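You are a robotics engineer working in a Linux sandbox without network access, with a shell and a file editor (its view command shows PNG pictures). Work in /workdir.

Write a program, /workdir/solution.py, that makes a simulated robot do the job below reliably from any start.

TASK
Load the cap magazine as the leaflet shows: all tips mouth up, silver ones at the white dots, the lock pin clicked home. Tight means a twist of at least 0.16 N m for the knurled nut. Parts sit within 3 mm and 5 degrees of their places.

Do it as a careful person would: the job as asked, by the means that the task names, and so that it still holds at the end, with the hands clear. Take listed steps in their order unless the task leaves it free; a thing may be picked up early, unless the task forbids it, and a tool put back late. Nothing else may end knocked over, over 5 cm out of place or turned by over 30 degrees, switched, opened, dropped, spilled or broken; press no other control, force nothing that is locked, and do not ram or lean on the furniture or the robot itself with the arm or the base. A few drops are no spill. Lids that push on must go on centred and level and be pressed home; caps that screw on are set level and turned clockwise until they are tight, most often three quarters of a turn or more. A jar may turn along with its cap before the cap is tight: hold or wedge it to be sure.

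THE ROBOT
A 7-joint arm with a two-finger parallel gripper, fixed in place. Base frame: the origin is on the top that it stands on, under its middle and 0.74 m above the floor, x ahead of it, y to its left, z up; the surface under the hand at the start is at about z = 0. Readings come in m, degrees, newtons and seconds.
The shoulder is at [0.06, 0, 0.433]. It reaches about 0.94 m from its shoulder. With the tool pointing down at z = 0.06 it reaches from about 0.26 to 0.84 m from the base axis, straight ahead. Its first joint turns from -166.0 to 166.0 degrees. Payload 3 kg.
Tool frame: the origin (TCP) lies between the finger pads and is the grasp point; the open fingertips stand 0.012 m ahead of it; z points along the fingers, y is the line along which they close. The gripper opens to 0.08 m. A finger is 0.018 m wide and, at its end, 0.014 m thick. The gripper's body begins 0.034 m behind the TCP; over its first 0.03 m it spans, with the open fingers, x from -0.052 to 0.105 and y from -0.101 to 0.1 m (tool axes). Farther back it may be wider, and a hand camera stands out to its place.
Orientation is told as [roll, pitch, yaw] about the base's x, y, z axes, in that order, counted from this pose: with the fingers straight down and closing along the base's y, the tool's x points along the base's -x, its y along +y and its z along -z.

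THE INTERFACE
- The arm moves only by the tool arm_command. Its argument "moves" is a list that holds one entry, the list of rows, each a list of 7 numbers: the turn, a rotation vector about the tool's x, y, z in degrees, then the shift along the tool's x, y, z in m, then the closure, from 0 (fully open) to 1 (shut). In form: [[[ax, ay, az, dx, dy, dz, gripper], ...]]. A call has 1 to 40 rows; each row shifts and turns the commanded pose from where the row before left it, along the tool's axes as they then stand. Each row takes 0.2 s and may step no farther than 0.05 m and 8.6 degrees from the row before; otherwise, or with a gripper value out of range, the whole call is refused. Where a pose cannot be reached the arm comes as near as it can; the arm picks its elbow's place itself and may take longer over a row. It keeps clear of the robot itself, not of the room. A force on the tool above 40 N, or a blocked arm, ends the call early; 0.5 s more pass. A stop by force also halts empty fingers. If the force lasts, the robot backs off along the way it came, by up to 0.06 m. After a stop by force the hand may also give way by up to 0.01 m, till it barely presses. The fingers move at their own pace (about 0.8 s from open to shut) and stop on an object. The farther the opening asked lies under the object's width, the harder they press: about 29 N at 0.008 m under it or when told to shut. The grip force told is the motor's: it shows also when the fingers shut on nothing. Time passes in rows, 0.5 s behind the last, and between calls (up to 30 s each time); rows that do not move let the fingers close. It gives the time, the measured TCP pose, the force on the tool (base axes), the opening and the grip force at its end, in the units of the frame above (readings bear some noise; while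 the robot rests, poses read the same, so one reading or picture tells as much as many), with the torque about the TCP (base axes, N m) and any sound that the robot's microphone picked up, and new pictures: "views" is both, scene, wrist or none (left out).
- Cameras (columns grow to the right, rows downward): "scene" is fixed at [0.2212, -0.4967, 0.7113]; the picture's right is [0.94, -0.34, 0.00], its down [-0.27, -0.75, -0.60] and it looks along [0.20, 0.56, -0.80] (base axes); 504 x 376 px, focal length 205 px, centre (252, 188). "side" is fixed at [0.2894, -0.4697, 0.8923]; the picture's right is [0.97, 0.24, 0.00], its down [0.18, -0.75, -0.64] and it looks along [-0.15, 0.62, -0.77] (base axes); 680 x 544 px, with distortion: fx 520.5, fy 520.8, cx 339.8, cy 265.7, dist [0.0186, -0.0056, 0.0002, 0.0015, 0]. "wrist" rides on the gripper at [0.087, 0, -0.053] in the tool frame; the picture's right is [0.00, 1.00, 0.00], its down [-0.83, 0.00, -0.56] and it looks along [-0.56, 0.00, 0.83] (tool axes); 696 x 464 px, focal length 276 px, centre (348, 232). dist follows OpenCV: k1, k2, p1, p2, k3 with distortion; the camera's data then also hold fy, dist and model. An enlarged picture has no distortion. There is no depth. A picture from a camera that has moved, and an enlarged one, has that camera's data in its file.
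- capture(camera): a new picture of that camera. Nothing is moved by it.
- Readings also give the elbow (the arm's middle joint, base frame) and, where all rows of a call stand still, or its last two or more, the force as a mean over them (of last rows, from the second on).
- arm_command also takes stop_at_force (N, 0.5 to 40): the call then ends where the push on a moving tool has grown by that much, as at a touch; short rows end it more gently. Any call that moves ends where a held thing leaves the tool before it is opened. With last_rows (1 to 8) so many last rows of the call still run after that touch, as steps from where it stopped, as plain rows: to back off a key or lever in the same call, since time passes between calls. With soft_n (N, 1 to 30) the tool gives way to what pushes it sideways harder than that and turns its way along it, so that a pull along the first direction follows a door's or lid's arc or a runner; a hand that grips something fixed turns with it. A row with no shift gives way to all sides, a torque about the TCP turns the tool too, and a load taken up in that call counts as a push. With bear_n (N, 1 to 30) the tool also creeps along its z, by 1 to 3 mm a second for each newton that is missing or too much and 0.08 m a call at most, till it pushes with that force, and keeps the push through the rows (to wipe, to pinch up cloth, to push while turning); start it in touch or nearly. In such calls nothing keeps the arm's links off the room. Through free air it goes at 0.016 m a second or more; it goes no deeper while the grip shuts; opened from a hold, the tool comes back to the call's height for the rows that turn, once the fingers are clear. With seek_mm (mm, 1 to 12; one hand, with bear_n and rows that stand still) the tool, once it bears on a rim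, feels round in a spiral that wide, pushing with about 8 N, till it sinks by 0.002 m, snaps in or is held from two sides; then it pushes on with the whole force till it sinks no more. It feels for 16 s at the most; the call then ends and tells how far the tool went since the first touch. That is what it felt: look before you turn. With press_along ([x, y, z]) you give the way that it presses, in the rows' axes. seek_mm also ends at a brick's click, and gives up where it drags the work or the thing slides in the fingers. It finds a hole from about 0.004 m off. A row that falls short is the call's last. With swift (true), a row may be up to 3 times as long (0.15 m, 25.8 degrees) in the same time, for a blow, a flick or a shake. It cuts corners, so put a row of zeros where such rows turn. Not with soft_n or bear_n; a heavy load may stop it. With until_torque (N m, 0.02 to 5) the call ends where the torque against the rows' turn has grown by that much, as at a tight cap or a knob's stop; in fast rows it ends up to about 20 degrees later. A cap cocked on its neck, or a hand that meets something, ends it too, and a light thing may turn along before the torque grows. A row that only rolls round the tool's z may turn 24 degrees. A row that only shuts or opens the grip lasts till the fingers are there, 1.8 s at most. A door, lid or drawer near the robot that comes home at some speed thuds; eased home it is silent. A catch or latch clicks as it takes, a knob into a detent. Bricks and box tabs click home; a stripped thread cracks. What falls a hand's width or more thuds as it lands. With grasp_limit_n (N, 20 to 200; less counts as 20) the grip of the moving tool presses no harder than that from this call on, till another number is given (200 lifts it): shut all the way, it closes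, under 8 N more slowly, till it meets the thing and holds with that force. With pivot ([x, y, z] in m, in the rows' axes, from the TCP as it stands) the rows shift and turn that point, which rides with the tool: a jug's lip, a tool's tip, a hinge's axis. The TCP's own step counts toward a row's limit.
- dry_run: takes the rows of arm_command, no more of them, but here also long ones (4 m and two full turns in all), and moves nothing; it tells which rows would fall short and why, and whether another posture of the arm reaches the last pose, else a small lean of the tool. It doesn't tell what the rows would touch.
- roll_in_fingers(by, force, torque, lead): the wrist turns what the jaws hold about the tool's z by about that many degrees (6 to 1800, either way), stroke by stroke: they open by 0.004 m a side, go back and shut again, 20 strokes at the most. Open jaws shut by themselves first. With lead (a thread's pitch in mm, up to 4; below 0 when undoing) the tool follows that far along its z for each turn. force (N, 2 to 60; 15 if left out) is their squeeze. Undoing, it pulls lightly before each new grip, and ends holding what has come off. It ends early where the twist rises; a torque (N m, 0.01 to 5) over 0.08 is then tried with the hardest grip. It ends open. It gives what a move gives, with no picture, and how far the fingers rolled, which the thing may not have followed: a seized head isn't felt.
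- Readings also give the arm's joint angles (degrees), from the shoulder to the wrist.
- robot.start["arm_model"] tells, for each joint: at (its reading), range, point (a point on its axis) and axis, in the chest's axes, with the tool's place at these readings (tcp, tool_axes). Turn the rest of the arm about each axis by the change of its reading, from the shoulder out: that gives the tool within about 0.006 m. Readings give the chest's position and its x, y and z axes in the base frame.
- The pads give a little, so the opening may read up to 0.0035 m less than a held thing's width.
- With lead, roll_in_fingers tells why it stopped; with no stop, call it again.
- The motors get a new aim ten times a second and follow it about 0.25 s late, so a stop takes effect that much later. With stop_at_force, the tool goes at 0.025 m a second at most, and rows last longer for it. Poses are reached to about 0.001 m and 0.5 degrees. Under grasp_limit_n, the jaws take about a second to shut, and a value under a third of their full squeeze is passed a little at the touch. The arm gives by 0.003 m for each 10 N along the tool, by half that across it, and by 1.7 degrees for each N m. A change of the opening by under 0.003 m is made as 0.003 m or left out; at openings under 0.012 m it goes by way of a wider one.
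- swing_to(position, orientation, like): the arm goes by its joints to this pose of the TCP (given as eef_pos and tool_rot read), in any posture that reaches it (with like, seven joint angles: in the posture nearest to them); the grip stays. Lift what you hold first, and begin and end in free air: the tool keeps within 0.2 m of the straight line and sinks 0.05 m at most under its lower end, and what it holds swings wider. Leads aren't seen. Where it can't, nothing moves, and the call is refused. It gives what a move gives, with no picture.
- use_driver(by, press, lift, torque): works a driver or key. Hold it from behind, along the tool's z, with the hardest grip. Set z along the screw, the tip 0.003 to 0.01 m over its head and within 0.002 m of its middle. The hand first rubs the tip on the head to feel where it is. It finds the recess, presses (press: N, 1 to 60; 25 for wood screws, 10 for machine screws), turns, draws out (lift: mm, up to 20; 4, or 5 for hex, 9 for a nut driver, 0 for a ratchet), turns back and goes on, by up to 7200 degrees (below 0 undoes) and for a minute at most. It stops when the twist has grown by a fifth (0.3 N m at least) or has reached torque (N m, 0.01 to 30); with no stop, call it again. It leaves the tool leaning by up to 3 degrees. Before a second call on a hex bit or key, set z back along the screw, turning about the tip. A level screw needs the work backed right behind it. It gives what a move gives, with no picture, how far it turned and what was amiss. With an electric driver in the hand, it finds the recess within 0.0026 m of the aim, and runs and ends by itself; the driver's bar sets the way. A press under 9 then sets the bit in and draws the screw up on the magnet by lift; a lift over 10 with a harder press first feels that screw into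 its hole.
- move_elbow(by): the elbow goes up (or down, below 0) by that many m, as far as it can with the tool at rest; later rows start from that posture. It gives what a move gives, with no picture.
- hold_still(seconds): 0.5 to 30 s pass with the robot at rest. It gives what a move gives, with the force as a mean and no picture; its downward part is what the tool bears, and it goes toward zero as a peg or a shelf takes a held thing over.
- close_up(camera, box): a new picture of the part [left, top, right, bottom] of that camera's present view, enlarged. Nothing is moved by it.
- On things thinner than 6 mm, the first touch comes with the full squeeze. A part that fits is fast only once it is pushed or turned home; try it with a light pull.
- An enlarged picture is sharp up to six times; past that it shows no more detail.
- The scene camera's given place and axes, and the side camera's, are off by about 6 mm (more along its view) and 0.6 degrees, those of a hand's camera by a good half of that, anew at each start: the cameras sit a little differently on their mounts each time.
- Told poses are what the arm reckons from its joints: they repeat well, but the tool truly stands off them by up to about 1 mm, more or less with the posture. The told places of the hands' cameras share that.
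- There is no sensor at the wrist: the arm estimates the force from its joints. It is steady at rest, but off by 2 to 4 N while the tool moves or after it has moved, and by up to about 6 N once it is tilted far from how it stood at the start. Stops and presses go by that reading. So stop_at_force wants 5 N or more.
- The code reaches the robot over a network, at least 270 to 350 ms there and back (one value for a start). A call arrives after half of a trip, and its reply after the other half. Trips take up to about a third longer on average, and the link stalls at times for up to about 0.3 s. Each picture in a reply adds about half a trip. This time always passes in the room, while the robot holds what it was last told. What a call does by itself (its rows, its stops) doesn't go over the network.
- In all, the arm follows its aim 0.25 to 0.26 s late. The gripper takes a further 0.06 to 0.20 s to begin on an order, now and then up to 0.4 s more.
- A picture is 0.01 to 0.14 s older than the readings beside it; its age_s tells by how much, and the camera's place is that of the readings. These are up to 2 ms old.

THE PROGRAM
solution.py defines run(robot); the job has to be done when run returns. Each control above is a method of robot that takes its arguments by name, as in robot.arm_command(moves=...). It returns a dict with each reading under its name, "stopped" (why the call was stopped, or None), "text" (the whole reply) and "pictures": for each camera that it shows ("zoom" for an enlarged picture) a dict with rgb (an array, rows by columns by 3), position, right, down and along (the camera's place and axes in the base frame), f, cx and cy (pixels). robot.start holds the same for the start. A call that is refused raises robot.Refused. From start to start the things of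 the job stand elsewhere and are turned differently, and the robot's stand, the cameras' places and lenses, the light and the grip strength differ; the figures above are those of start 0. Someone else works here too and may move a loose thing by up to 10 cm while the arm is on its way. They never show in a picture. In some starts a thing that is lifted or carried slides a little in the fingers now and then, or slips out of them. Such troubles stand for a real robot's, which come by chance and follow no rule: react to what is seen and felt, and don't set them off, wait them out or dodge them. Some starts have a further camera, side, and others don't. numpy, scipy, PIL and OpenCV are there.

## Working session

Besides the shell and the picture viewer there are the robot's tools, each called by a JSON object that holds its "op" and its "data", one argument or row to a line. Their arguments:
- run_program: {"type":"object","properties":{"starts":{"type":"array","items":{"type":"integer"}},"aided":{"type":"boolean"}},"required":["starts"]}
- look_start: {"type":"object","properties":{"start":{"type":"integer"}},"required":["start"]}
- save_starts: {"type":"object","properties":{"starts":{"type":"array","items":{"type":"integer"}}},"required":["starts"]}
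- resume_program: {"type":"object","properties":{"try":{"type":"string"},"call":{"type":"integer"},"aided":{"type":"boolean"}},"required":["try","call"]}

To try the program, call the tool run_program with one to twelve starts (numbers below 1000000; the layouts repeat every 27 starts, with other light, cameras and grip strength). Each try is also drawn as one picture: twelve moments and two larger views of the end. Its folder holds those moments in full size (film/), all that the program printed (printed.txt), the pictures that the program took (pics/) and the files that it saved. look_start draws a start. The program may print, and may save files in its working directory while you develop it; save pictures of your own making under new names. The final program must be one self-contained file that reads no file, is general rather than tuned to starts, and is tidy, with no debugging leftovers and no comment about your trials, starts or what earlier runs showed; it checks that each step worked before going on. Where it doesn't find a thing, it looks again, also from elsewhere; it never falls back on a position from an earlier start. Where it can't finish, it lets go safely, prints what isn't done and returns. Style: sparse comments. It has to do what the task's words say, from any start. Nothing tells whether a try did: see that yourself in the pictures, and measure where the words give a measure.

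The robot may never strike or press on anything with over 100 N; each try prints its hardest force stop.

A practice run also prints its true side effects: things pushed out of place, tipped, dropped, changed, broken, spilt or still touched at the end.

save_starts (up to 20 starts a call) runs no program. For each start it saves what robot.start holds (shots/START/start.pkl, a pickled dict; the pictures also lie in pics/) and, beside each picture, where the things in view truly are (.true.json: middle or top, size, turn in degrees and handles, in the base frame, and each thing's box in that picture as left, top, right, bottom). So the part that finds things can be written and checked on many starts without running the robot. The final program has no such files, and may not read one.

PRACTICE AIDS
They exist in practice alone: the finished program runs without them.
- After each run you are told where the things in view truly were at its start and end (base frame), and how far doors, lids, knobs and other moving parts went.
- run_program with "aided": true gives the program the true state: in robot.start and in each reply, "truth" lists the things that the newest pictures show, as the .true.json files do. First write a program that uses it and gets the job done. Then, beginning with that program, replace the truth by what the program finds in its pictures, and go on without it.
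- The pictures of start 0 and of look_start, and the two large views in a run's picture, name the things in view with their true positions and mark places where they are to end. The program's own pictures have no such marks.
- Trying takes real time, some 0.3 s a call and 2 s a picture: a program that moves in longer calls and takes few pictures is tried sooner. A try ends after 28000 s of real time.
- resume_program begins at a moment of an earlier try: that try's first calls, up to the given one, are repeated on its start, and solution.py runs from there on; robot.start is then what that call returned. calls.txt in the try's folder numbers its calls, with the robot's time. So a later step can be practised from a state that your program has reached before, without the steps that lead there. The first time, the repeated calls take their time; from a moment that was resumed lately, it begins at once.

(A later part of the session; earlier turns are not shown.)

```bash
cd /workdir && cat src/a_*.py src/b_*.py src/c_*.py
```

```text
"""Loads the cap magazine: wheel, silver tips, copper tips, cover, nut, lock pin."""
import heapq
import itertools
import re
from functools import cached_property

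import cv2
import numpy as np
from scipy.optimize import least_squares
from scipy.spatial.transform import Rotation

UP = np.array([0.0, 0.0, 1.0])
DOWNWARD = np.diag([-1.0, 1.0, -1.0])


class Trouble(Exception):
    """A step did not work out."""


class Again(Trouble):
    """A step has to be planned anew; nothing has been lost from sight."""


class OutOfReach(Again):
    """The arm can't take a pose."""


# ---------------------------------------------------------------- geometry

def turn(axis, degrees):
    a = np.radians(np.asarray(degrees, float))
    i, j = (axis + 1) % 3, (axis + 2) % 3
    M = np.zeros(a.shape + (3, 3))
    M[..., axis, axis] = 1
    M[..., i, i] = M[..., j, j] = np.cos(a)
    M[..., j, i] = np.sin(a)
    M[..., i, j] = -np.sin(a)
    return M


def spin(vector):
    return Rotation.from_rotvec(vector).as_matrix()


def attitude(yaw, tilt=0.0):
    """Tool axes; a positive tilt lifts the camera's side."""
    return turn(2, yaw) @ turn(1, tilt) @ DOWNWARD


def heading(degrees):
    a = np.radians(degrees)
    return np.stack([np.cos(a), np.sin(a), 0 * a], -1)


def bearing(v):
    return np.degrees(np.arctan2(v[..., 1], v[..., 0]))


def wrap(degrees, period=360):
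    return (degrees + period / 2) % period - period / 2


def length(v):
    return np.linalg.norm(v, axis=-1)


def unit(v):
    return v / np.maximum(length(v), 1e-12)[..., None]


def apart(a, b):
    return length(np.asarray(a)[..., :2] - np.asarray(b)[..., :2])


def at_height(p, z):
    return np.array([p[0], p[1], z])


def angle_between(a, b):
    return np.degrees(np.arccos(np.clip((unit(a) * unit(b)).sum(-1), -1, 1)))


def rotation_between(A, B):
    return np.degrees(np.arccos(np.clip(((A * B).sum((-1, -2)) - 1) / 2, -1, 1)))


def swivel(a, b):
    """The least rotation that takes direction a to direction b."""
    return spin(unit(np.cross(a, b)) * np.radians(angle_between(a, b)))


def leans(*angles):
    """No turn, and leans by these angles to eight sides."""
    return spin([0 * UP] + [np.radians(a) * h for a in angles for h in heading(np.arange(0, 360, 45))])


class Solid:
    """A convex obstacle, given by its outward planes and its corners."""

    def __init__(self, normals, corners):
        self.normals, self.corners = unit(np.array(normals, float)), np.array(corners, float)
        self.offsets = (self.normals @ self.corners.T).max(1)
        self.low, self.high = self.corners.min(0), self.corners.max(0)

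    def distance(self, P):
        return (self.normals @ P.T - self.offsets[:, None]).max(0)

    def placed(self, p, R):
        return Solid(self.normals @ R.T, p + self.corners @ R.T)


def prism(outline, normals, bottom, top):
    return Solid([*normals, UP, -UP], [at_height(c, z) for c in outline for z in (bottom, top)])


def column(r, bottom, top, at=(0, 0)):
    around = heading(np.arange(0, 360, 22.5))
    return prism(at_height(at, 0) + r * around, around, bottom, top)


def slab(x, y, bottom, top, at=(0, 0)):
    outline = [(at[0] + i * x, at[1] + j * y) for i in (-1, 1) for j in (-1, 1)]
    return prism(outline, heading(np.arange(0, 360, 90.0)), bottom, top)


def clearance(P, solids, radii=0.0, cap=0.04, beneath=True):
    """The least distance of each of n sets of points or balls (n x k x 3) from the solids, or from those not beneath it."""
    out = np.full(len(P), cap)
    low, high = P.min(1) - cap - np.max(radii), P.max(1) + cap + np.max(radii)
    if not beneath:
        low[:, 2] += cap - 0.0005
    for s in solids:
        near = ((low < s.high) & (high > s.low)).all(1)
        if near.any():
            d = s.distance(P[near].reshape(-1, 3)).reshape(-1, P.shape[1]) - radii
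            out[near] = np.minimum(out[near], d.min(1))
    return out


# ---------------------------------------------------------------- the robot's shape and kinematics

SHOULDER = np.array([0.06, 0.0, 0.433])
UPPER_ARM, FOREARM = np.array([0.0825, 0, 0.316]), np.array([-0.0825, 0, 0.384])
WRIST_TO_TOOL = np.array([-0.088, 0, 0.207])
LIMITS = np.array([[-164, 164], [-99, 99], [-164, 164], [6, 174], [-164, 164], [-33, 179], [-209, 119]], float)
FULL_GAP = 0.08
PAD = np.array([0, 0, 0.0036])
CAMERA_AT = np.array([0.0868, 0, -0.0534])
CAMERA_AXES = np.array([[0, -0.8268, -0.5625], [1, 0, 0], [0, -0.5625, 0.8268]])

# Balls (x, y, z, r in mm) on each link, from the shoulder to the hand.
LINK_BALLS = [np.array(balls) / 1000 for balls in (
    [(0, -75, 0, 58), (0, -35, -60, 60)],
    [(0, 75, 0, 58), (0, 35, 60, 60), (0, 0, 120, 58), (0, 0, 180, 58)],
    [(-82, 0, -80, 60), (-40, 35, -35, 58), (0, 60, 0, 55)],
    [(0, -60, 0, 55), (-40, -35, 40, 58), (-82, 0, 90, 58)],
    [(0, 0, -230, 58), (0, 40, -180, 50), (0, 80, -130, 34), (0, 90, -80, 36), (0, 80, -5, 53), (0, 30, 0, 50)],
    [(0, -5, 0, 50), (-45, 0, 0, 50), (-88, 0, -35, 50), (-88, 0, 15, 48)],
    [(0, 0, -135, 48), (0, -70, -125, 28), (0, 78, -108, 26), (0, -75, -68, 36), (0, 75, -68, 36),
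     (93, 0, -65, 26), (-40, 0, -64, 26)])]
BALL_RADII = np.concatenate([b[:, 3] for b in LINK_BALLS])
BALL_LINK = np.concatenate([[i] * len(b) for i, b in enumerate(LINK_BALLS)])
BALL_PAIRS = np.nonzero((BALL_LINK[None] - BALL_LINK[:, None] >= 3)
                        | ((BALL_LINK[None] == 6) & (BALL_LINK[:, None] == 4)))
OUTER_BALLS = (BALL_LINK >= 2) & (np.arange(len(BALL_LINK)) < len(BALL_LINK) - 4)
STAND = [slab(0.175, 0.175, 0.068, 0.101, (-0.028, 0.044)), column(0.112, 0, 0.07), column(0.076, 0.1, 0.24, SHOULDER),
         slab(0.092, 0.085, 0.1, 0.24, (-0.005, 0)), column(0.06, 0.24, 0.49, SHOULDER), column(0.04, 0.1, 1.5, (-0.17, 0.175))]
TABLE = slab(2, 2, -0.1, 0)
LEVERS = np.array([0.6, 0.65, 0.5, 0.5, 0.25, 0.25, 0.12]) * np.pi / 180


def shell(lo, hi, step):
    """Points on the faces of a box given in mm."""
    axes = [np.linspace(a, b, int(np.ceil((b - a) / step)) + 1) for a, b in zip(lo, hi)]
    P = np.stack(np.meshgrid(*axes), -1).reshape(-1, 3)
    return P[((P == lo) | (P == hi)).any(1)] / 1000


FINGER = np.vstack([shell((-9, 0, -5), (9, 14, 9.5), 7.5), shell((-6.5, 0, 12), (6.5, 14, 12.3), 14),
                    shell((-10, 11, -15), (10, 20, -14), 10), shell((-11, 12, -34), (11, 26, -22), 14)])
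FINGER_OUTLINES = [shell((-10, -0.5, -6), (10, 15, 13), 30),
                   np.vstack([shell((-10, 3, -6), (10, 15, -5), 30), shell((-12, 10, -36), (12, 27, -20), 30)])]
CAMERA_BODY = shell((-17, -14, -26), (17, 14, 1), 14) @ CAMERA_AXES.T + CAMERA_AT
HAND = np.vstack([shell((-20, -101, -42), (20, 101, -34), 11), shell((-24, -101, -106), (24, 101, -56), 26),
                  shell((-53, -18, -84), (-30, 18, -45), 13), shell((30, -8, -92), (75, 8, -68), 16), CAMERA_BODY])


def finger_points(gap):
    finger = FINGER + [0, gap / 2, 0]
    return np.vstack([finger, finger * [1, -1, 1]])


def place_points(points, p, R):
    return p[..., None, :] + points @ np.swapaxes(R, -1, -2)


def chain(q):
    """The place and axes of each link for joint readings q."""
    R1 = turn(2, q[..., 0])
    R2 = R1 @ turn(1, q[..., 1])
    R3 = R2 @ turn(2, q[..., 2])
    R4 = R3 @ turn(1, q[..., 3])
    R5 = R4 @ turn(2, q[..., 4])
    R6 = R5 @ turn(1, q[..., 5])
    elbow = SHOULDER + R3 @ UPPER_ARM
    wrist = elbow + R4 @ FOREARM
    shoulder = np.broadcast_to(SHOULDER, elbow.shape)
    return [(shoulder, R1), (shoulder, R2), (elbow, R3), (elbow, R4), (wrist, R5), (wrist, R6),
            (wrist + R6 @ WRIST_TO_TOOL, R6 @ turn(2, q[..., 6]))]


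def postures(p, R, q7=np.arange(-203.0, 116.0, 3.0)):
    """The elbow-up postures that put the tool at this pose, one for each feasible last-joint angle."""
    R6 = R @ turn(2, -q7)
    d = p - R6 @ WRIST_TO_TOOL - SHOULDER
    a, b = length(UPPER_ARM), length(FOREARM)
    found = []
    with np.errstate(invalid='ignore'):
        q4 = np.degrees(np.arccos((length(d) ** 2 - a * a - b * b) / (2 * a * b))) + angle_between(UPPER_ARM, FOREARM)
        v4 = turn(1, -q4) @ UPPER_ARM + FOREARM
        v6 = np.einsum('nij,ni->nj', R6, d)
        roll = np.degrees(np.arcsin(-v6[:, 1] / v4[:, 0]))
        for q5 in (roll, wrap(180 - roll)):
            q6 = wrap(np.degrees(np.arctan2(v4[:, 0] * np.cos(np.radians(q5)), v4[:, 2])
                                 - np.arctan2(v6[:, 0], v6[:, 2])))
            R3 = R6 @ turn(1, -q6) @ turn(2, -q5) @ turn(1, -q4)
            for s in (1, -1):
                found.append(np.stack([bearing(s * R3[:, :, 2]), s * np.degrees(np.arccos(R3[:, 2, 2])),
                                       bearing(s * R3[:, 2] * [-1, 1, 0]), q4, q5, q6, q7], 1))
    q = np.vstack(found)
    return q[(joint_room(q) > 2) & (abs(q[:, 2]) < 110) & (q[:, 3] > 30)]


def joint_room(q):
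    return np.minimum(q - LIMITS[:, 0], LIMITS[:, 1] - q).min(-1)


def arm_clearance(q, solids):
    """How far each posture keeps from the arm itself and from the solids."""
    balls = np.concatenate([place_points(b[:, :3], *link) for b, link in zip(LINK_BALLS, chain(q))], 1)
    i, j = BALL_PAIRS
    own = (length(balls[:, i] - balls[:, j]) - BALL_RADII[i] - BALL_RADII[j]).min(1)
    return own, clearance(balls[:, OUTER_BALLS], solids, BALL_RADII[OUTER_BALLS])


def best_posture(p, R, solids, near, keep=0.07):
    """The easiest clear posture for a tool pose and its cost, or (None, inf)."""
    q = postures(p, R)
    if not len(q):
        return None, np.inf
    own, room = arm_clearance(q, solids)
    room = np.minimum(own + 0.005, room)
    cost = (0.12 * abs(q[:, 2]) + 0.06 * abs(q[:, 4]) + keep * length(q - near)
            + 1.5 * np.maximum(18 - joint_room(q), 0) + 0.8 * np.maximum(55 - q[:, 3], 0) + 600 * (0.04 - room))
    cost[room < 0.004] = np.inf
    k = cost.argmin()
    return (q[k], cost[k]) if np.isfinite(cost[k]) else (None, np.inf)


def route(start, goal, points, solids, rng):
    """Postures from start to goal, joined by straight joint moves that keep the arm and the tool's points clear."""
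    def state(q):
        p, R = chain(q)[-1]
        own, room = arm_clearance(q, solids)
        return p, own, np.minimum(room, clearance(place_points(points, p, R), solids))

    ends, own_at_ends, room_at_ends = state(np.array([start, goal]))

    def clear(q):
        p, own, room = state(q)
        need = (room_at_ends - 0.002 + 0.15 * length(p[:, None] - ends)).min(1)
        return (room > np.minimum(need, 0.02)) & (own > min(0, own_at_ends.min()) - 0.001)

    def passable(a, b):
        q = np.linspace(a, b, int(abs(b - a) @ LEVERS / 0.012) + 3)[1:-1]
        return clear(q[len(q) % 5 // 2::5]).all() and clear(q).all()

    if passable(start, goal):
        return [goal]
    vias = [best_posture(p + h * UP, R, solids, q, 0.5)[0]
            for q in (start, goal) for p, R in [chain(q)[-1]] for h in (0.04, 0.1, 0.18, 0.3)]
    scattered = (start + rng.uniform(-0.1, 1.1, (400, 1)) * (goal - start) + [0, -8, 0, -12, 0, 0, 0]
                 + rng.normal(size=(400, 7)) * rng.uniform(0.2, 1, (400, 1)) * [25, 20, 20, 25, 30, 25, 40])
    vias = np.vstack([q for q in vias if q is not None] + [scattered[joint_room(scattered) > 3]])
    nodes = np.vstack([start, goal, vias[clear(vias)][:90]])
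    cost = length((nodes[:, None] - nodes) * LEVERS) + 0.15
    queue, came_from = [(0, 0, 0, 0)], {}
    for _ in range(2500):
        if not queue:
            break
        _, spent, node, parent = heapq.heappop(queue)
        if node in came_from or (node and not passable(nodes[parent], nodes[node])):
            continue
        came_from[node] = parent
        if node == 1:
            way = [1]
            while came_from[way[-1]]:
                way.append(came_from[way[-1]])
            return list(nodes[way[::-1]])
        for k in range(1, len(nodes)):
            if k not in came_from:
                heapq.heappush(queue, (spent + cost[node, k] + 1.3 * cost[k, 1] * (k != 1), spent + cost[node, k], k, node))
    raise OutOfReach('no clear way for the arm')


# ---------------------------------------------------------------- moving

THREAD_PITCH = 1.25
TWIST = 0.35


class Arm:
    """Keeps the readings and the commanded pose (aim, axes), from which all rows are counted."""

    def __init__(self, robot):
        self.robot = robot
        self.take(robot.start)
        self.aim, self.axes = self.p, self.R
        self.closure = float(np.clip(1 - self.gap / FULL_GAP, 0, 1))

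    def take(self, reply):
        self.p = np.array(reply['eef_pos'], float)
        self.R = Rotation.from_euler('xyz', reply['tool_rot'], degrees=True).as_matrix() @ DOWNWARD
        self.q = np.array(reply['joint angles'], float)
        self.gap = reply['finger_gap']
        self.stopped = reply['stopped']
        self.text = reply['text']

    def rows(self, way, step):
        poses, rows = [(self.aim, self.axes)], []
        for goal, axes in way:
            p, R = poses[-1]
            vector = Rotation.from_matrix(R.T @ axes).as_rotvec()
            n = int(max(1, np.ceil(length(goal - p) / step), np.ceil(np.degrees(length(vector)) / 6)))
            for i in range(1, n + 1):
                shift = poses[-1][1].T @ (goal - p) / n
                rows.append([*np.degrees(vector / n).tolist(), *shift.tolist(), self.closure])
                poses.append((p + (goal - p) * i / n, R @ spin(vector * i / n)))
        return poses, rows

    def follow(self, way, step=0.012, **options):
        """Straight moves through poses; False if the arm was stopped."""
        poses, rows = self.rows(way, step)
        for first in range(0, len(rows), 40):
            self.take(self.robot.arm_command(moves=[rows[first:first + 40]], **options))
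            if self.stopped:
                row = re.search(r'row (\d+)', self.stopped)
                k = min(first + (int(row[1]) if row else 1), len(rows))
                (start, _), (end, self.axes) = poses[k - 1], poses[k]
                self.aim = start + unit(end - start) * ((self.p - start) @ unit(end - start))
                if 'measured' in self.stopped or length(self.aim - self.p) > 0.003 or rotation_between(self.axes, self.R) > 1.5:
                    self.aim, self.axes = self.p, self.R
                return False
        self.aim, self.axes = poses[-1]
        return True

    def move(self, p, R=None, step=0.012, **options):
        return self.follow([(p, self.axes if R is None else R)], step, **options)

    def feel(self, p, force=7, step=0.004):
        """Moves on to p until it touches something; True if it got there."""
        for _ in range(4):
            before = self.p
            if self.move(p, step=step, stop_at_force=force):
                return length(self.p - p) < 0.008
            if length(self.p - before) < 0.001:
                break
        return False

    def seek(self, force, width):
        """Bears down and feels round for a hole."""
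        self.take(self.robot.arm_command(moves=[[[0] * 6 + [self.closure]] * 3], bear_n=force, seek_mm=width,
                                         press_along=(self.R.T @ -UP).tolist()))
        self.aim, self.axes = self.p, self.R

    def roll(self, degrees):
        """Turns what is between the fingers along a thread, stroke by stroke; True if it ran against the twist."""
        self.take(self.robot.roll_in_fingers(by=degrees, force=20, torque=TWIST, lead=np.copysign(THREAD_PITCH, degrees).item()))
        self.aim, self.axes, self.closure = self.p, self.R, float(np.clip(1 - self.gap / FULL_GAP, 0, 1))
        return 'torque asked' in self.text

    def holds_twist(self):
        """Grips and turns slowly clockwise. A short empty turn first keeps the joint's friction out of the reading."""
        if self.q[6] > 60:
            self.move(self.aim, self.axes @ turn(2, -40))
        self.move(self.aim, self.axes @ turn(2, 5))
        self.set_gap(0)
        self.follow([(self.aim, self.axes @ turn(2, k / 2)) for k in range(1, 41)], until_torque=TWIST)
        return 'torque grew' in self.text

    def reaches(self, way):
        return 'would fall short' not in self.robot.dry_run(moves=[self.rows(way, 0.02)[1]])['text']

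    def settle(self, p, R):
        """Takes out the small errors that friction leaves."""
        self.move(p, R)
        for _ in range(3):
            self.rest()
            if apart(p, self.p) < 0.0003 and rotation_between(R, self.R) < 0.4:
                break
            self.move(self.aim + p - self.p, R @ self.R.T @ self.axes)

    def swing(self, q, splits=2):
        """A straight joint move, in parts if it is long or refused."""
        start = self.q
        if abs(q - start).max() < 100:
            p, R = chain(q)[-1]
            angles = Rotation.from_matrix(R @ DOWNWARD).as_euler('xyz', degrees=True)
            try:
                self.take(self.robot.swing_to(position=p.tolist(), orientation=angles.tolist(), like=q.tolist()))
                self.aim, self.axes = (self.p, self.R) if self.stopped else (p, R)
                return not self.stopped
            except self.robot.Refused:
                if not splits:
                    return self.follow(list(zip(*chain(np.linspace(start, q, 7)[1:])[-1])), 0.03) and length(self.p - p) < 0.01
                splits -= 1
        return self.swing((start + q) / 2, splits) and self.swing(q, splits)

    def set_gap(self, gap):
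        closure = float(np.clip(1 - gap / FULL_GAP, 0, 1))
        if closure != self.closure:
            self.closure = closure
            if not self.move(self.aim):
                self.move(self.aim)

    def rest(self):
        self.take(self.robot.hold_still(seconds=0.5))
```

```bash
cd /workdir && cat src/d_*.py src/e_*.py src/f_*.py
```

```text
# ---------------------------------------------------------------- pictures

class Camera:
    """The hand camera: where the robot believes it (at, axes, in the tool's axes), and its offset from there."""

    def __init__(self, first):
        self.f, self.size = first['f'], np.array(np.shape(first['rgb'])[1::-1])
        self.at, self.axes, self.offset = CAMERA_AT, CAMERA_AXES, np.zeros(6)


class Picture:
    def __init__(self, data, camera, gap):
        self.rgb, self.camera, self.gap = np.asarray(data['rgb']), camera, gap
        self.size = np.array(self.rgb.shape[1::-1])
        self.f, self.middle = data['f'], np.array([data['cx'], data['cy']], float)
        u, _, v = np.linalg.svd(np.stack([data['right'], data['down'], data['along']], 1).astype(float))
        self.told_at, self.told_axes = np.array(data['position'], float), u @ v
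        self.tool_R = self.told_axes @ camera.axes.T
        self.tool_p = self.told_at - self.tool_R @ camera.at

    @property
    def eye(self):
        return self.told_at + self.told_axes @ self.camera.offset[:3]

    @property
    def axes(self):
        return self.told_axes @ spin(self.camera.offset[3:])

    def project(self, P):
        d = (P - self.eye) @ self.axes
        return d[..., :2] / np.maximum(d[..., 2:], 1e-3) * self.f + self.middle

    def ground(self, uv, z):
        ray = np.concatenate([(uv - self.middle) / self.f, np.ones_like(uv[..., :1])], -1) @ self.axes.T
        return self.eye + ray * ((z - self.eye[2]) / np.minimum(ray[..., 2:], -0.05))

    def scale(self, p):
        """Pixels per metre at p."""
        return self.f / length(p - self.eye)

    def sample(self, image, uv):
        flat = (np.clip(uv, -9, 9999).reshape(-1, uv.shape[-2], 2) - 0.5).astype(np.float32)
        return cv2.remap(image, flat, None, cv2.INTER_LINEAR).reshape(uv.shape[:-1] + image.shape[2:])

    def paint(self, mask, P, value):
        uv = self.project(P[(P - self.eye) @ self.axes[:, 2] > 0.005])
        if len(uv) > 2:
            cv2.fillConvexPoly(mask, cv2.convexHull(np.clip(uv, -2e4, 2e4).astype(np.int32)), value)

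    @cached_property
    def clear(self):
        """1 where the fingers are not in the way."""
        mask = np.ones(self.rgb.shape[:2], np.float32)
        for side in (1, -1):
            for piece in FINGER_OUTLINES:
                self.paint(mask, place_points((piece + [0, self.gap / 2, 0]) * [1, side, 1], self.tool_p, self.tool_R), 0)
        return mask

    @cached_property
    def soft(self):
        return cv2.GaussianBlur(np.sqrt(self.rgb.astype(np.float32) / 255), (0, 0), 1.0)

    @cached_property
    def slopes(self):
        """The structure tensor (trace, difference, cross term) in units of the picture's grain."""
        gy, gx = np.gradient(self.soft, axis=(0, 1))
        tensor = np.stack([(gx * gx + gy * gy).sum(2), (gx * gx - gy * gy).sum(2), 2 * (gx * gy).sum(2)], -1)
        return tensor / (9 * np.percentile(tensor[::3, ::3, 0], 35) + 0.003 ** 2)

    def directions(self, blur):
        """The doubled direction of edges, of length 1 where they are distinct."""
        tensor = cv2.GaussianBlur(self.slopes, (0, 0), max(blur / 2, 0.3))
        return cv2.GaussianBlur(tensor[..., 1:] / (tensor[..., :1] + 1), (0, 0), max(blur / 2, 0.3)) * self.clear[..., None]

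    @cached_property
    def colours(self):
        """Brightness, warmth and greenness, as logarithms against the table's blue."""
        log = np.log(cv2.GaussianBlur(self.rgb, (0, 0), 0.8).astype(np.float32) + 10)
        r, g, b = np.moveaxis(log, 2, 0)
        blue = (b - r > 0.22) & (b - g > 0.06) & (g - r > 0.1) & (g > 4.1)
        if blue.mean() > 0.03:
            blue &= b - r > 0.75 * np.percentile((b - r)[blue], 70)
        r, g, b = np.moveaxis(log - (np.median(log[blue], 0) if blue.mean() > 0.02 else np.log([115, 160, 205])), 2, 0)
        return np.stack([(r + g + b) / 3, r - b, g - (r + b) / 2], -1).astype(np.float32)

    @cached_property
    def odd(self):
        """1 where something else than the table shows."""
        coarse = np.clip(self.colours * 100 + 128, 0, 255).astype(np.uint8)
        local = self.colours - (cv2.medianBlur(coarse, 31).astype(np.float32) - 128) / 100
        bright, warm, green = np.moveaxis(self.colours, 2, 0)
        return ((abs(warm) > 0.22) | (abs(green) > 0.15) | (bright < -0.95)
                | (local[..., 1] > 0.1) | (local[..., 0] > 0.2) & (bright > -0.2)).astype(np.uint8)

    @cached_property
    def table(self):
        """The outline of the table top in the picture."""
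        _, labels, stats, _ = cv2.connectedComponentsWithStats(cv2.erode(1 - self.odd, np.ones((5, 5), np.uint8)))
        blue = np.bincount(labels.ravel(), ((abs(self.colours[..., 1]) < 0.12) & (abs(self.colours[..., 0]) < 0.4)).ravel())
        blue[0] = 0
        mask = (blue >= 0.2 * blue.max())[labels].astype(np.uint8)
        return np.vstack(cv2.findContours(mask, cv2.RETR_EXTERNAL, cv2.CHAIN_APPROX_NONE)[0])[:, 0]


# ---------------------------------------------------------------- matching edges

def ring(r, z, n, at=(0, 0), arc=(0, 360), face=1, hole=False):
    """Edge points in mm, each with its tangent and the normals of the two faces that meet there."""
    out = heading(arc[0] + (np.arange(n) + 0.5) * (arc[1] - arc[0]) / n)
    up = np.tile(face * UP, (n, 1))
    return np.stack([np.array([*at, z]) + r * out, np.cross(UP, out), up, up if hole else out], 1)


def line(a, b, z, n):
    a, b = np.array([*a, z], float), np.array([*b, z], float)
    up = np.tile(UP, (n, 1))
    return np.stack([a + np.outer((np.arange(n) + 0.5) / n, b - a), np.tile(unit(b - a), (n, 1)), up, up], 1)


def rectangle(x, y, z, n, corner=0, at=0):
    return np.vstack([line((at + s * x, corner - y), (at + s * x, y - corner), z, n) for s in (1, -1)]
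                     + [line((at + corner - x, s * y), (at + x - corner, s * y), z, n) for s in (1, -1)])


def dee(r, flat, z):
    a = np.degrees(np.arccos(flat / r))
    half = 0.85 * np.sqrt(r * r - flat * flat)
    return np.vstack([ring(r, z, 14, arc=(a + 5, 355 - a), hole=True), line((flat, -half), (flat, half), z, 6)])


class Shape:
    """The edges of a thing; profile lists (r, z) up its round side, which gives its silhouette."""

    def __init__(self, *outlines, profile=()):
        self.points, self.tangents, self.faces, self.walls = np.moveaxis(np.vstack(outlines), 1, 0)
        self.points = self.points / 1000
        stations = [(np.add(a, np.subtract(b, a) * (i + 0.5) / n), unit(np.array([b[1] - a[1], a[0] - b[0]], float)))
                    for a, b, n in profile for i in range(n)]
        self.sides, self.normals = np.moveaxis(np.reshape(stations, (-1, 2, 2)), 1, 0)
        self.sides = self.sides / 1000

    def edges(self, p, R, eye):
        """The points and tangents that show from the eye, in the thing's own axes."""
        e = (eye - p) @ R
        view = e - self.points
        shown = ((view * self.faces).sum(1) > 0.1 * length(view)) | ((view * self.walls).sum(1) > 0.1 * length(view))
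        P, T = [self.points[shown]], [self.tangents[shown]]
        (r, z), (nr, nz) = self.sides.T, self.normals.T
        cosine = (nr * r - nz * (e[2] - z)) / (nr * max(length(e[:2]), 1e-6))
        ok = abs(cosine) < 0.95
        for side in (1, -1):
            out = heading(bearing(e) + side * np.degrees(np.arccos(cosine[ok])))
            P.append(out * r[ok, None] + UP * z[ok, None])
            T.append(np.cross(out * nr[ok, None] + UP * nz[ok, None], unit(e - P[-1])))
        return np.vstack(P), np.vstack(T)


def edge_normals(picture, P, T):
    uv = picture.project(P)
    t = unit(picture.project(P + 1e-4 * T) - uv)
    return uv, np.stack([t[:, 1], -t[:, 0]], 1)


def edge_scores(picture, shape, centres, turns, step, pivot):
    """For each turn, how well the edges fit (0 to 1) with the shape's pivot at each of the centres."""
    middle = centres.mean(0)
    field = picture.directions(min(0.7 * step * picture.scale(middle), 9))
    for R in turns:
        P, T = shape.edges(middle - R @ pivot, R, picture.eye)
        P, T = (P - pivot) @ R.T, T @ R.T
        uv, n = edge_normals(picture, middle + P, T)
        doubled = np.stack([n[:, 0] ** 2 - n[:, 1] ** 2, 2 * n[:, 0] * n[:, 1]], 1).astype(np.float32)
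        found = picture.sample(field, picture.project(centres[:, None] + P)).reshape(len(centres), -1)
        yield found @ doubled.ravel() / max(picture.sample(picture.clear, uv[None]).sum(), 0.6 * len(P))


def match(picture, shape, centres, turns, step, pivot=np.zeros(3)):
    """The best of these turns and places for the shape's pivot: (score, p, R)."""
    scores = np.array(list(edge_scores(picture, shape, centres, turns, step, pivot)))
    i, k = np.unravel_index(scores.argmax(), scores.shape)
    return scores[i, k], centres[k] - turns[i] @ pivot, turns[i]


def match_in_space(pictures, kind, places, turns, step):
    """For each place of a kind's middle, its best score over all pictures and the turn that gives it."""
    layer = step * 0.3 / kind.extent
    z = np.round(places[:, 2:] / layer) * layer
    streams, lookups = [], []
    for picture in pictures:
        cells, lookup = np.unique(np.round(picture.ground(picture.project(places), z) / step), axis=0, return_inverse=True)
        streams.append(edge_scores(picture, kind.shape, cells * step, turns, step, kind.middle))
        lookups.append(lookup.ravel())
    best, which = np.full(len(places), -1.0), np.zeros(len(places), int)
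    for i, rows in enumerate(zip(*streams)):
        score = np.mean([row[lookup] for row, lookup in zip(rows, lookups)], 0)
        which[score > best] = i
        best = np.maximum(best, score)
    return best, turns[which]


def grid(middle, reach, step, axes=np.eye(3)[:2]):
    g = np.arange(-round(reach / step), round(reach / step) + 1) * step
    offsets = np.stack(np.meshgrid(g, g), -1).reshape(-1, 2)
    return middle + offsets[length(offsets) <= reach + step / 2] @ axes


class EdgePoints:
    """Where a picture shows the edges of a shape that stands about at (p, R)."""

    def __init__(self, picture, shape, p, R, reach):
        P, T = shape.edges(p, R, picture.eye)
        uv, n = edge_normals(picture, p + P @ R.T, T @ R.T)
        self.picture, self.shape, self.scale = picture, shape, picture.scale(p)
        span = max(reach * self.scale, 2.0)
        s = np.linspace(-1, 1, 2 * int(min(2 * span, 25)) + 1)
        probes = uv[:, None] + n[:, None] * (s * span)[:, None]
        shown = picture.sample(picture.clear, probes).min(1) > 0.99
        trace, difference, cross = np.moveaxis(picture.sample(picture.slopes, probes), 2, 0)
        along = difference * (n[:, :1] ** 2 - n[:, 1:] ** 2) + cross * 2 * n[:, :1] * n[:, 1:]
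        normal = [picture.sample(picture.soft, probes + k * n[:, None]) for k in (0.75, -0.75)]
        strength = length(normal[0] - normal[1])
        k, i = (strength * (1 - 0.3 * s * s)).argmax(1), np.arange(len(P))
        found = shown & (k > 0) & (k < len(s) - 1) & (along[i, k] > 0.5 * (trace[i, k] + 1))
        k, i = k[found], i[found]
        a, b, c = strength[i, k - 1], strength[i, k], strength[i, k + 1]
        offset = s[k] + np.clip(0.5 * (a - c) / np.minimum(a - 2 * b + c, -1e-9), -1, 1) * (s[1] - s[0])
        self.points, self.normals, self.uv = P[i], n[i], uv[i] + n[i] * offset[:, None] * span
        self.expected = max(shown.sum(), 0.5 * len(P), 1)

    def misses(self, p, R):
        """In mm."""
        return ((self.picture.project(p + self.points @ R.T) - self.uv) * self.normals).sum(1) / self.scale * 1000

    def quality(self, p, R):
        share = (abs(self.misses(p, R)) < 0.25 + 600 / self.scale).sum() / self.expected
        return np.sqrt(share * max(match(self.picture, self.shape, p[None], [R], 0.0007)[0], 0))


def refine(pictures, shape, p, R, freedom, reaches):
    """Fits a pose that is free along the rows of freedom (shift, turn): (quality from 0 to 1, p, R)."""
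    def pose(x):
        twist = x @ freedom
        return p + twist[:3], spin(twist[3:]) @ R

    def misses(x):
        return np.concatenate([e.misses(*pose(x)) for e in edges])

    x = np.zeros(len(freedom))
    for reach in reaches:
        edges = [EdgePoints(picture, shape, *pose(x), reach) for picture in pictures]
        slopes = np.stack([misses(x + d) - misses(x - d) for d in 0.05 * np.eye(len(x))], 1) / 0.1
        for _ in range(8):
            off = misses(x)
            weighted = slopes.T / (1 + (off / max(250 * reach, 0.15)) ** 2)
            x = x - np.linalg.solve(weighted @ slopes + 0.03 * np.eye(len(x)), weighted @ off + 0.03 * x)
    p, R = pose(x)
    return np.mean([e.quality(p, R) for e in edges]), p, R


ANY_WAY = np.diag([0.002] * 3 + [0.03] * 3)
SLIDING, SHIFTING, PLANAR, LEVEL = ANY_WAY[:2], ANY_WAY[:3], ANY_WAY[[0, 1, 5]], ANY_WAY[[0, 1, 2, 5]]


# ---------------------------------------------------------------- the things

POCKETS = 18 + 36 * np.arange(10)
DOTTED = (18, 126, 162, 270)
POCKET_RING, POST_AT = 0.047, 0.08
WHEEL_SEAT, COVER_SEAT, NUT_SEAT, PIN_SEAT, SHOULDER_TOP, STUD_TOP = 0.026, 0.051, 0.069, 0.055, 0.068, 0.0812


def holes(r, z, n, places):
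    return np.vstack([ring(r, z, n, at, hole=True) for at in places])


UPRIGHT, LYING = turn(1, [0, 90])


class Kind:
    """rests: (axes, height of the origin) on a flat top; period: how it repeats about its axis, 0 if it is round."""

    def __init__(self, name, shape, solids, radius, period, rests=((UPRIGHT, 0),), middle=0.0):
        self.name, self.shape, self.solids, self.radius, self.period = name, shape, solids, radius, period
        self.rests, self.middle = rests, middle * UP
        self.corners = np.vstack([s.corners for s in solids])
        self.extent = length(self.corners - self.middle).max()


DRUM = Kind('drum', Shape(ring(67.8, 32, 48), ring(63.3, 32, 30, hole=True), ring(8.8, 50.5, 20, (80, 0)),
                          holes(3, 50.5, 12, [(80, 0)]), rectangle(97.3, 77.3, 11.6, 9, 4)),
            [slab(0.0973, 0.0773, 0, 0.0116), column(0.068, 0, 0.032), column(0.008, 0, SHOULDER_TOP),
             column(0.004, 0, STUD_TOP), column(0.0088, 0, 0.0505, (POST_AT, 0))], 0.068, 360, middle=0.032)
WHEEL = Kind('wheel', Shape(ring(60.3, 13.2, 30), holes(8.3, 13.2, 8, 47 * heading(POCKETS)[:, :2]),
                            holes(3.6, 13.3, 12, 31 * heading(DOTTED)[:, :2]), ring(14.9, 25, 12), dee(8.4, 5.5, 25)),
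             [column(0.0605, 0, 0.0132), column(0.015, 0, 0.025)], 0.06, 360, middle=0.013)
COVER = Kind('cover', Shape(ring(14.9, 17.9, 24), dee(8.4, 5.5, 17.9), ring(64, 4, 40, arc=(22, 338)),
                            holes(4.05, 4, 12, [(80, 0)]), holes(7.1, 4, 12, [(0, 47)]),
                            line((62, 21.2), (85, 10.8), 4, 8), line((62, -21.2), (85, -10.8), 4, 8)),
             [column(0.064, 0, 0.004), slab(0.016, 0.014, 0, 0.004, (0.076, 0)), column(0.015, 0, 0.018)], 0.064, 360, middle=0.004)
NUT = Kind('nut', Shape(ring(15.1, 16, 30), holes(4.25, 16, 12, [(0, 0)]), ring(15.1, 5.9, 24, face=-1),
                        profile=[((15.1, 6), (15.1, 15), 3)]),
           [column(0.015, 0, 0.016)], 0.015, 0, middle=0.011)
MOUTH = ring(7.75, 22.8, 24), holes(6.25, 22.8, 20, [(0, 0)])
TIP = Shape(*MOUTH, ring(5.5, 1.9, 14, face=-1, hole=True),
            profile=[((3, 0), (5.6, 2), 1), ((5.6, 2), (7.4, 4.5), 1), ((7.4, 4.5), (7.9, 8), 2), ((7.9, 8), (7.9, 21), 5)])
SILVER, COPPER = (Kind(f'{metal} tip', TIP, [column(0.008, 0, 0.0228)], 0.008, 0, ((UPRIGHT, 0), (LYING, 0.008)), 0.013)
                  for metal in ('silver', 'copper'))
SUNK_TIP = Kind('tip', Shape(*MOUTH, profile=[((7.9, 14), (7.9, 21), 3)]),
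                [column(0.008, 0.015, 0.0228)], 0.008, 0, middle=0.019)
PIN = Kind('pin', Shape(ring(8, 0, 20, face=-1), ring(6.4, 19, 14), ring(1.6, -20, 6, face=-1),
                        profile=[((1.6, -20), (2.7, -16), 2), ((2.7, -16), (2.7, -1), 5), ((8, 1), (8, 16.5), 8),
                                 ((8, 17), (6.4, 19), 1)]),
           [column(0.008, 0, 0.019), column(0.003, -0.02, 0)], 0.008, 0, ((LYING, 0.008),), 0.009)
SUNK_PIN = Kind('pin', Shape(ring(8, 0, 20, face=-1), ring(6.4, 19, 14), profile=[((8, 1), (8, 16.5), 8), ((8, 17), (6.4, 19), 1)]),
                [column(0.008, 0, 0.019)], 0.008, 0, middle=0.009)
HOLES = {'long block': [(x, y) for x in (-20, 20) for y in (-40, 0, 40)],
         'square block': [(x, y) for x in (-20, 20) for y in (-20, 20)]}
LONG_BLOCK = Kind('long block', Shape(rectangle(36, 57, 15, 14, 6), holes(8.6, 15, 8, HOLES['long block'])),
                  [slab(0.036, 0.057, 0, 0.015)], 0.038, 180, middle=0.015)
SQUARE_BLOCK = Kind('square block', Shape(rectangle(36, 36, 15, 12, 6), holes(8.6, 15, 8, HOLES['square block'])),
                    [slab(0.037, 0.037, 0, 0.015)], 0.038, 90, middle=0.015)
PIN_BLOCK = Kind('pin block', Shape(rectangle(20, 20, 21, 10, 5), holes(3.6, 21, 10, [(0, 0)])),
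                 [slab(0.02, 0.02, 0, 0.021)], 0.022, 90, middle=0.021)
CLUTTER = Kind('something', None, [column(0.015, 0, 0.028)], 0.015, 0)
LEAFLET = Kind('leaflet', None, [Solid([(1, 0, 0), (-1, 0, 0), (0, -265, 156.5), (0, 265, 36.5), UP],
                                       [(x, *yz) for x in (-0.215, 0.215)
                                        for yz in ((-0.006, 0), (0.154, 0.272), (0.2, 0))])], 0.2, 360)
BLOCKS = LONG_BLOCK, SQUARE_BLOCK, PIN_BLOCK
WANTED = {WHEEL: 1, SILVER: 4, COPPER: 6, COVER: 1, NUT: 1, PIN: 1}


class Thing:
    def __init__(self, kind, p, R):
        self.kind, self.p, self.R = kind, p, R

    @property
    def middle(self):
        return self.p + self.R @ self.kind.middle

    @property
    def solids(self):
        return [s.placed(self.p, self.R) for s in self.kind.solids]

    @property
    def yaw(self):
        return bearing(self.R[:, 0])

    @property
    def in_a_hole(self):
        return self.kind.shape is TIP and self.R[2, 2] > 0.99 and self.p[2] > 0.002

    def moved(self, p, R):
        return Thing(self.kind, p + R @ self.p, R @ self.R)

    def seen_from(self, p, R):
        return Thing(self.kind, (self.p - p) @ R, R.T @ self.R)


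class Room:
    """What is known to be where."""

    def __init__(self):
        self.furniture = [*STAND, TABLE]
        self.drum, self.fixed, self.loose = None, [], []
        self.table = None

    def solids(self, *but):
        return self.furniture + [s for t in self.fixed + self.loose if t not in but for s in t.solids]

    def all(self, *kinds):
        return [t for t in self.loose if t.kind in kinds]

    def seated(self, kind):
        return next((t for t in self.fixed if t.kind is kind), None)

    def floor(self, p, below, *but):
        """The height of the highest top at p that lies lower than below."""
        return max(s.high[2] for s in self.solids(*but)
                   if s is TABLE or (s.high[2] < below and s.distance(at_height(p, s.high[2] - 0.001)[None])[0] < 0))

    def on_drum(self, thing):
        return thing.middle[2] > 0.028 and apart(thing.middle, self.drum.p) < 0.075

    def missing(self):
        return [k for k, n in WANTED.items() if sum(t.kind is k for t in self.fixed + self.loose) < n]
```

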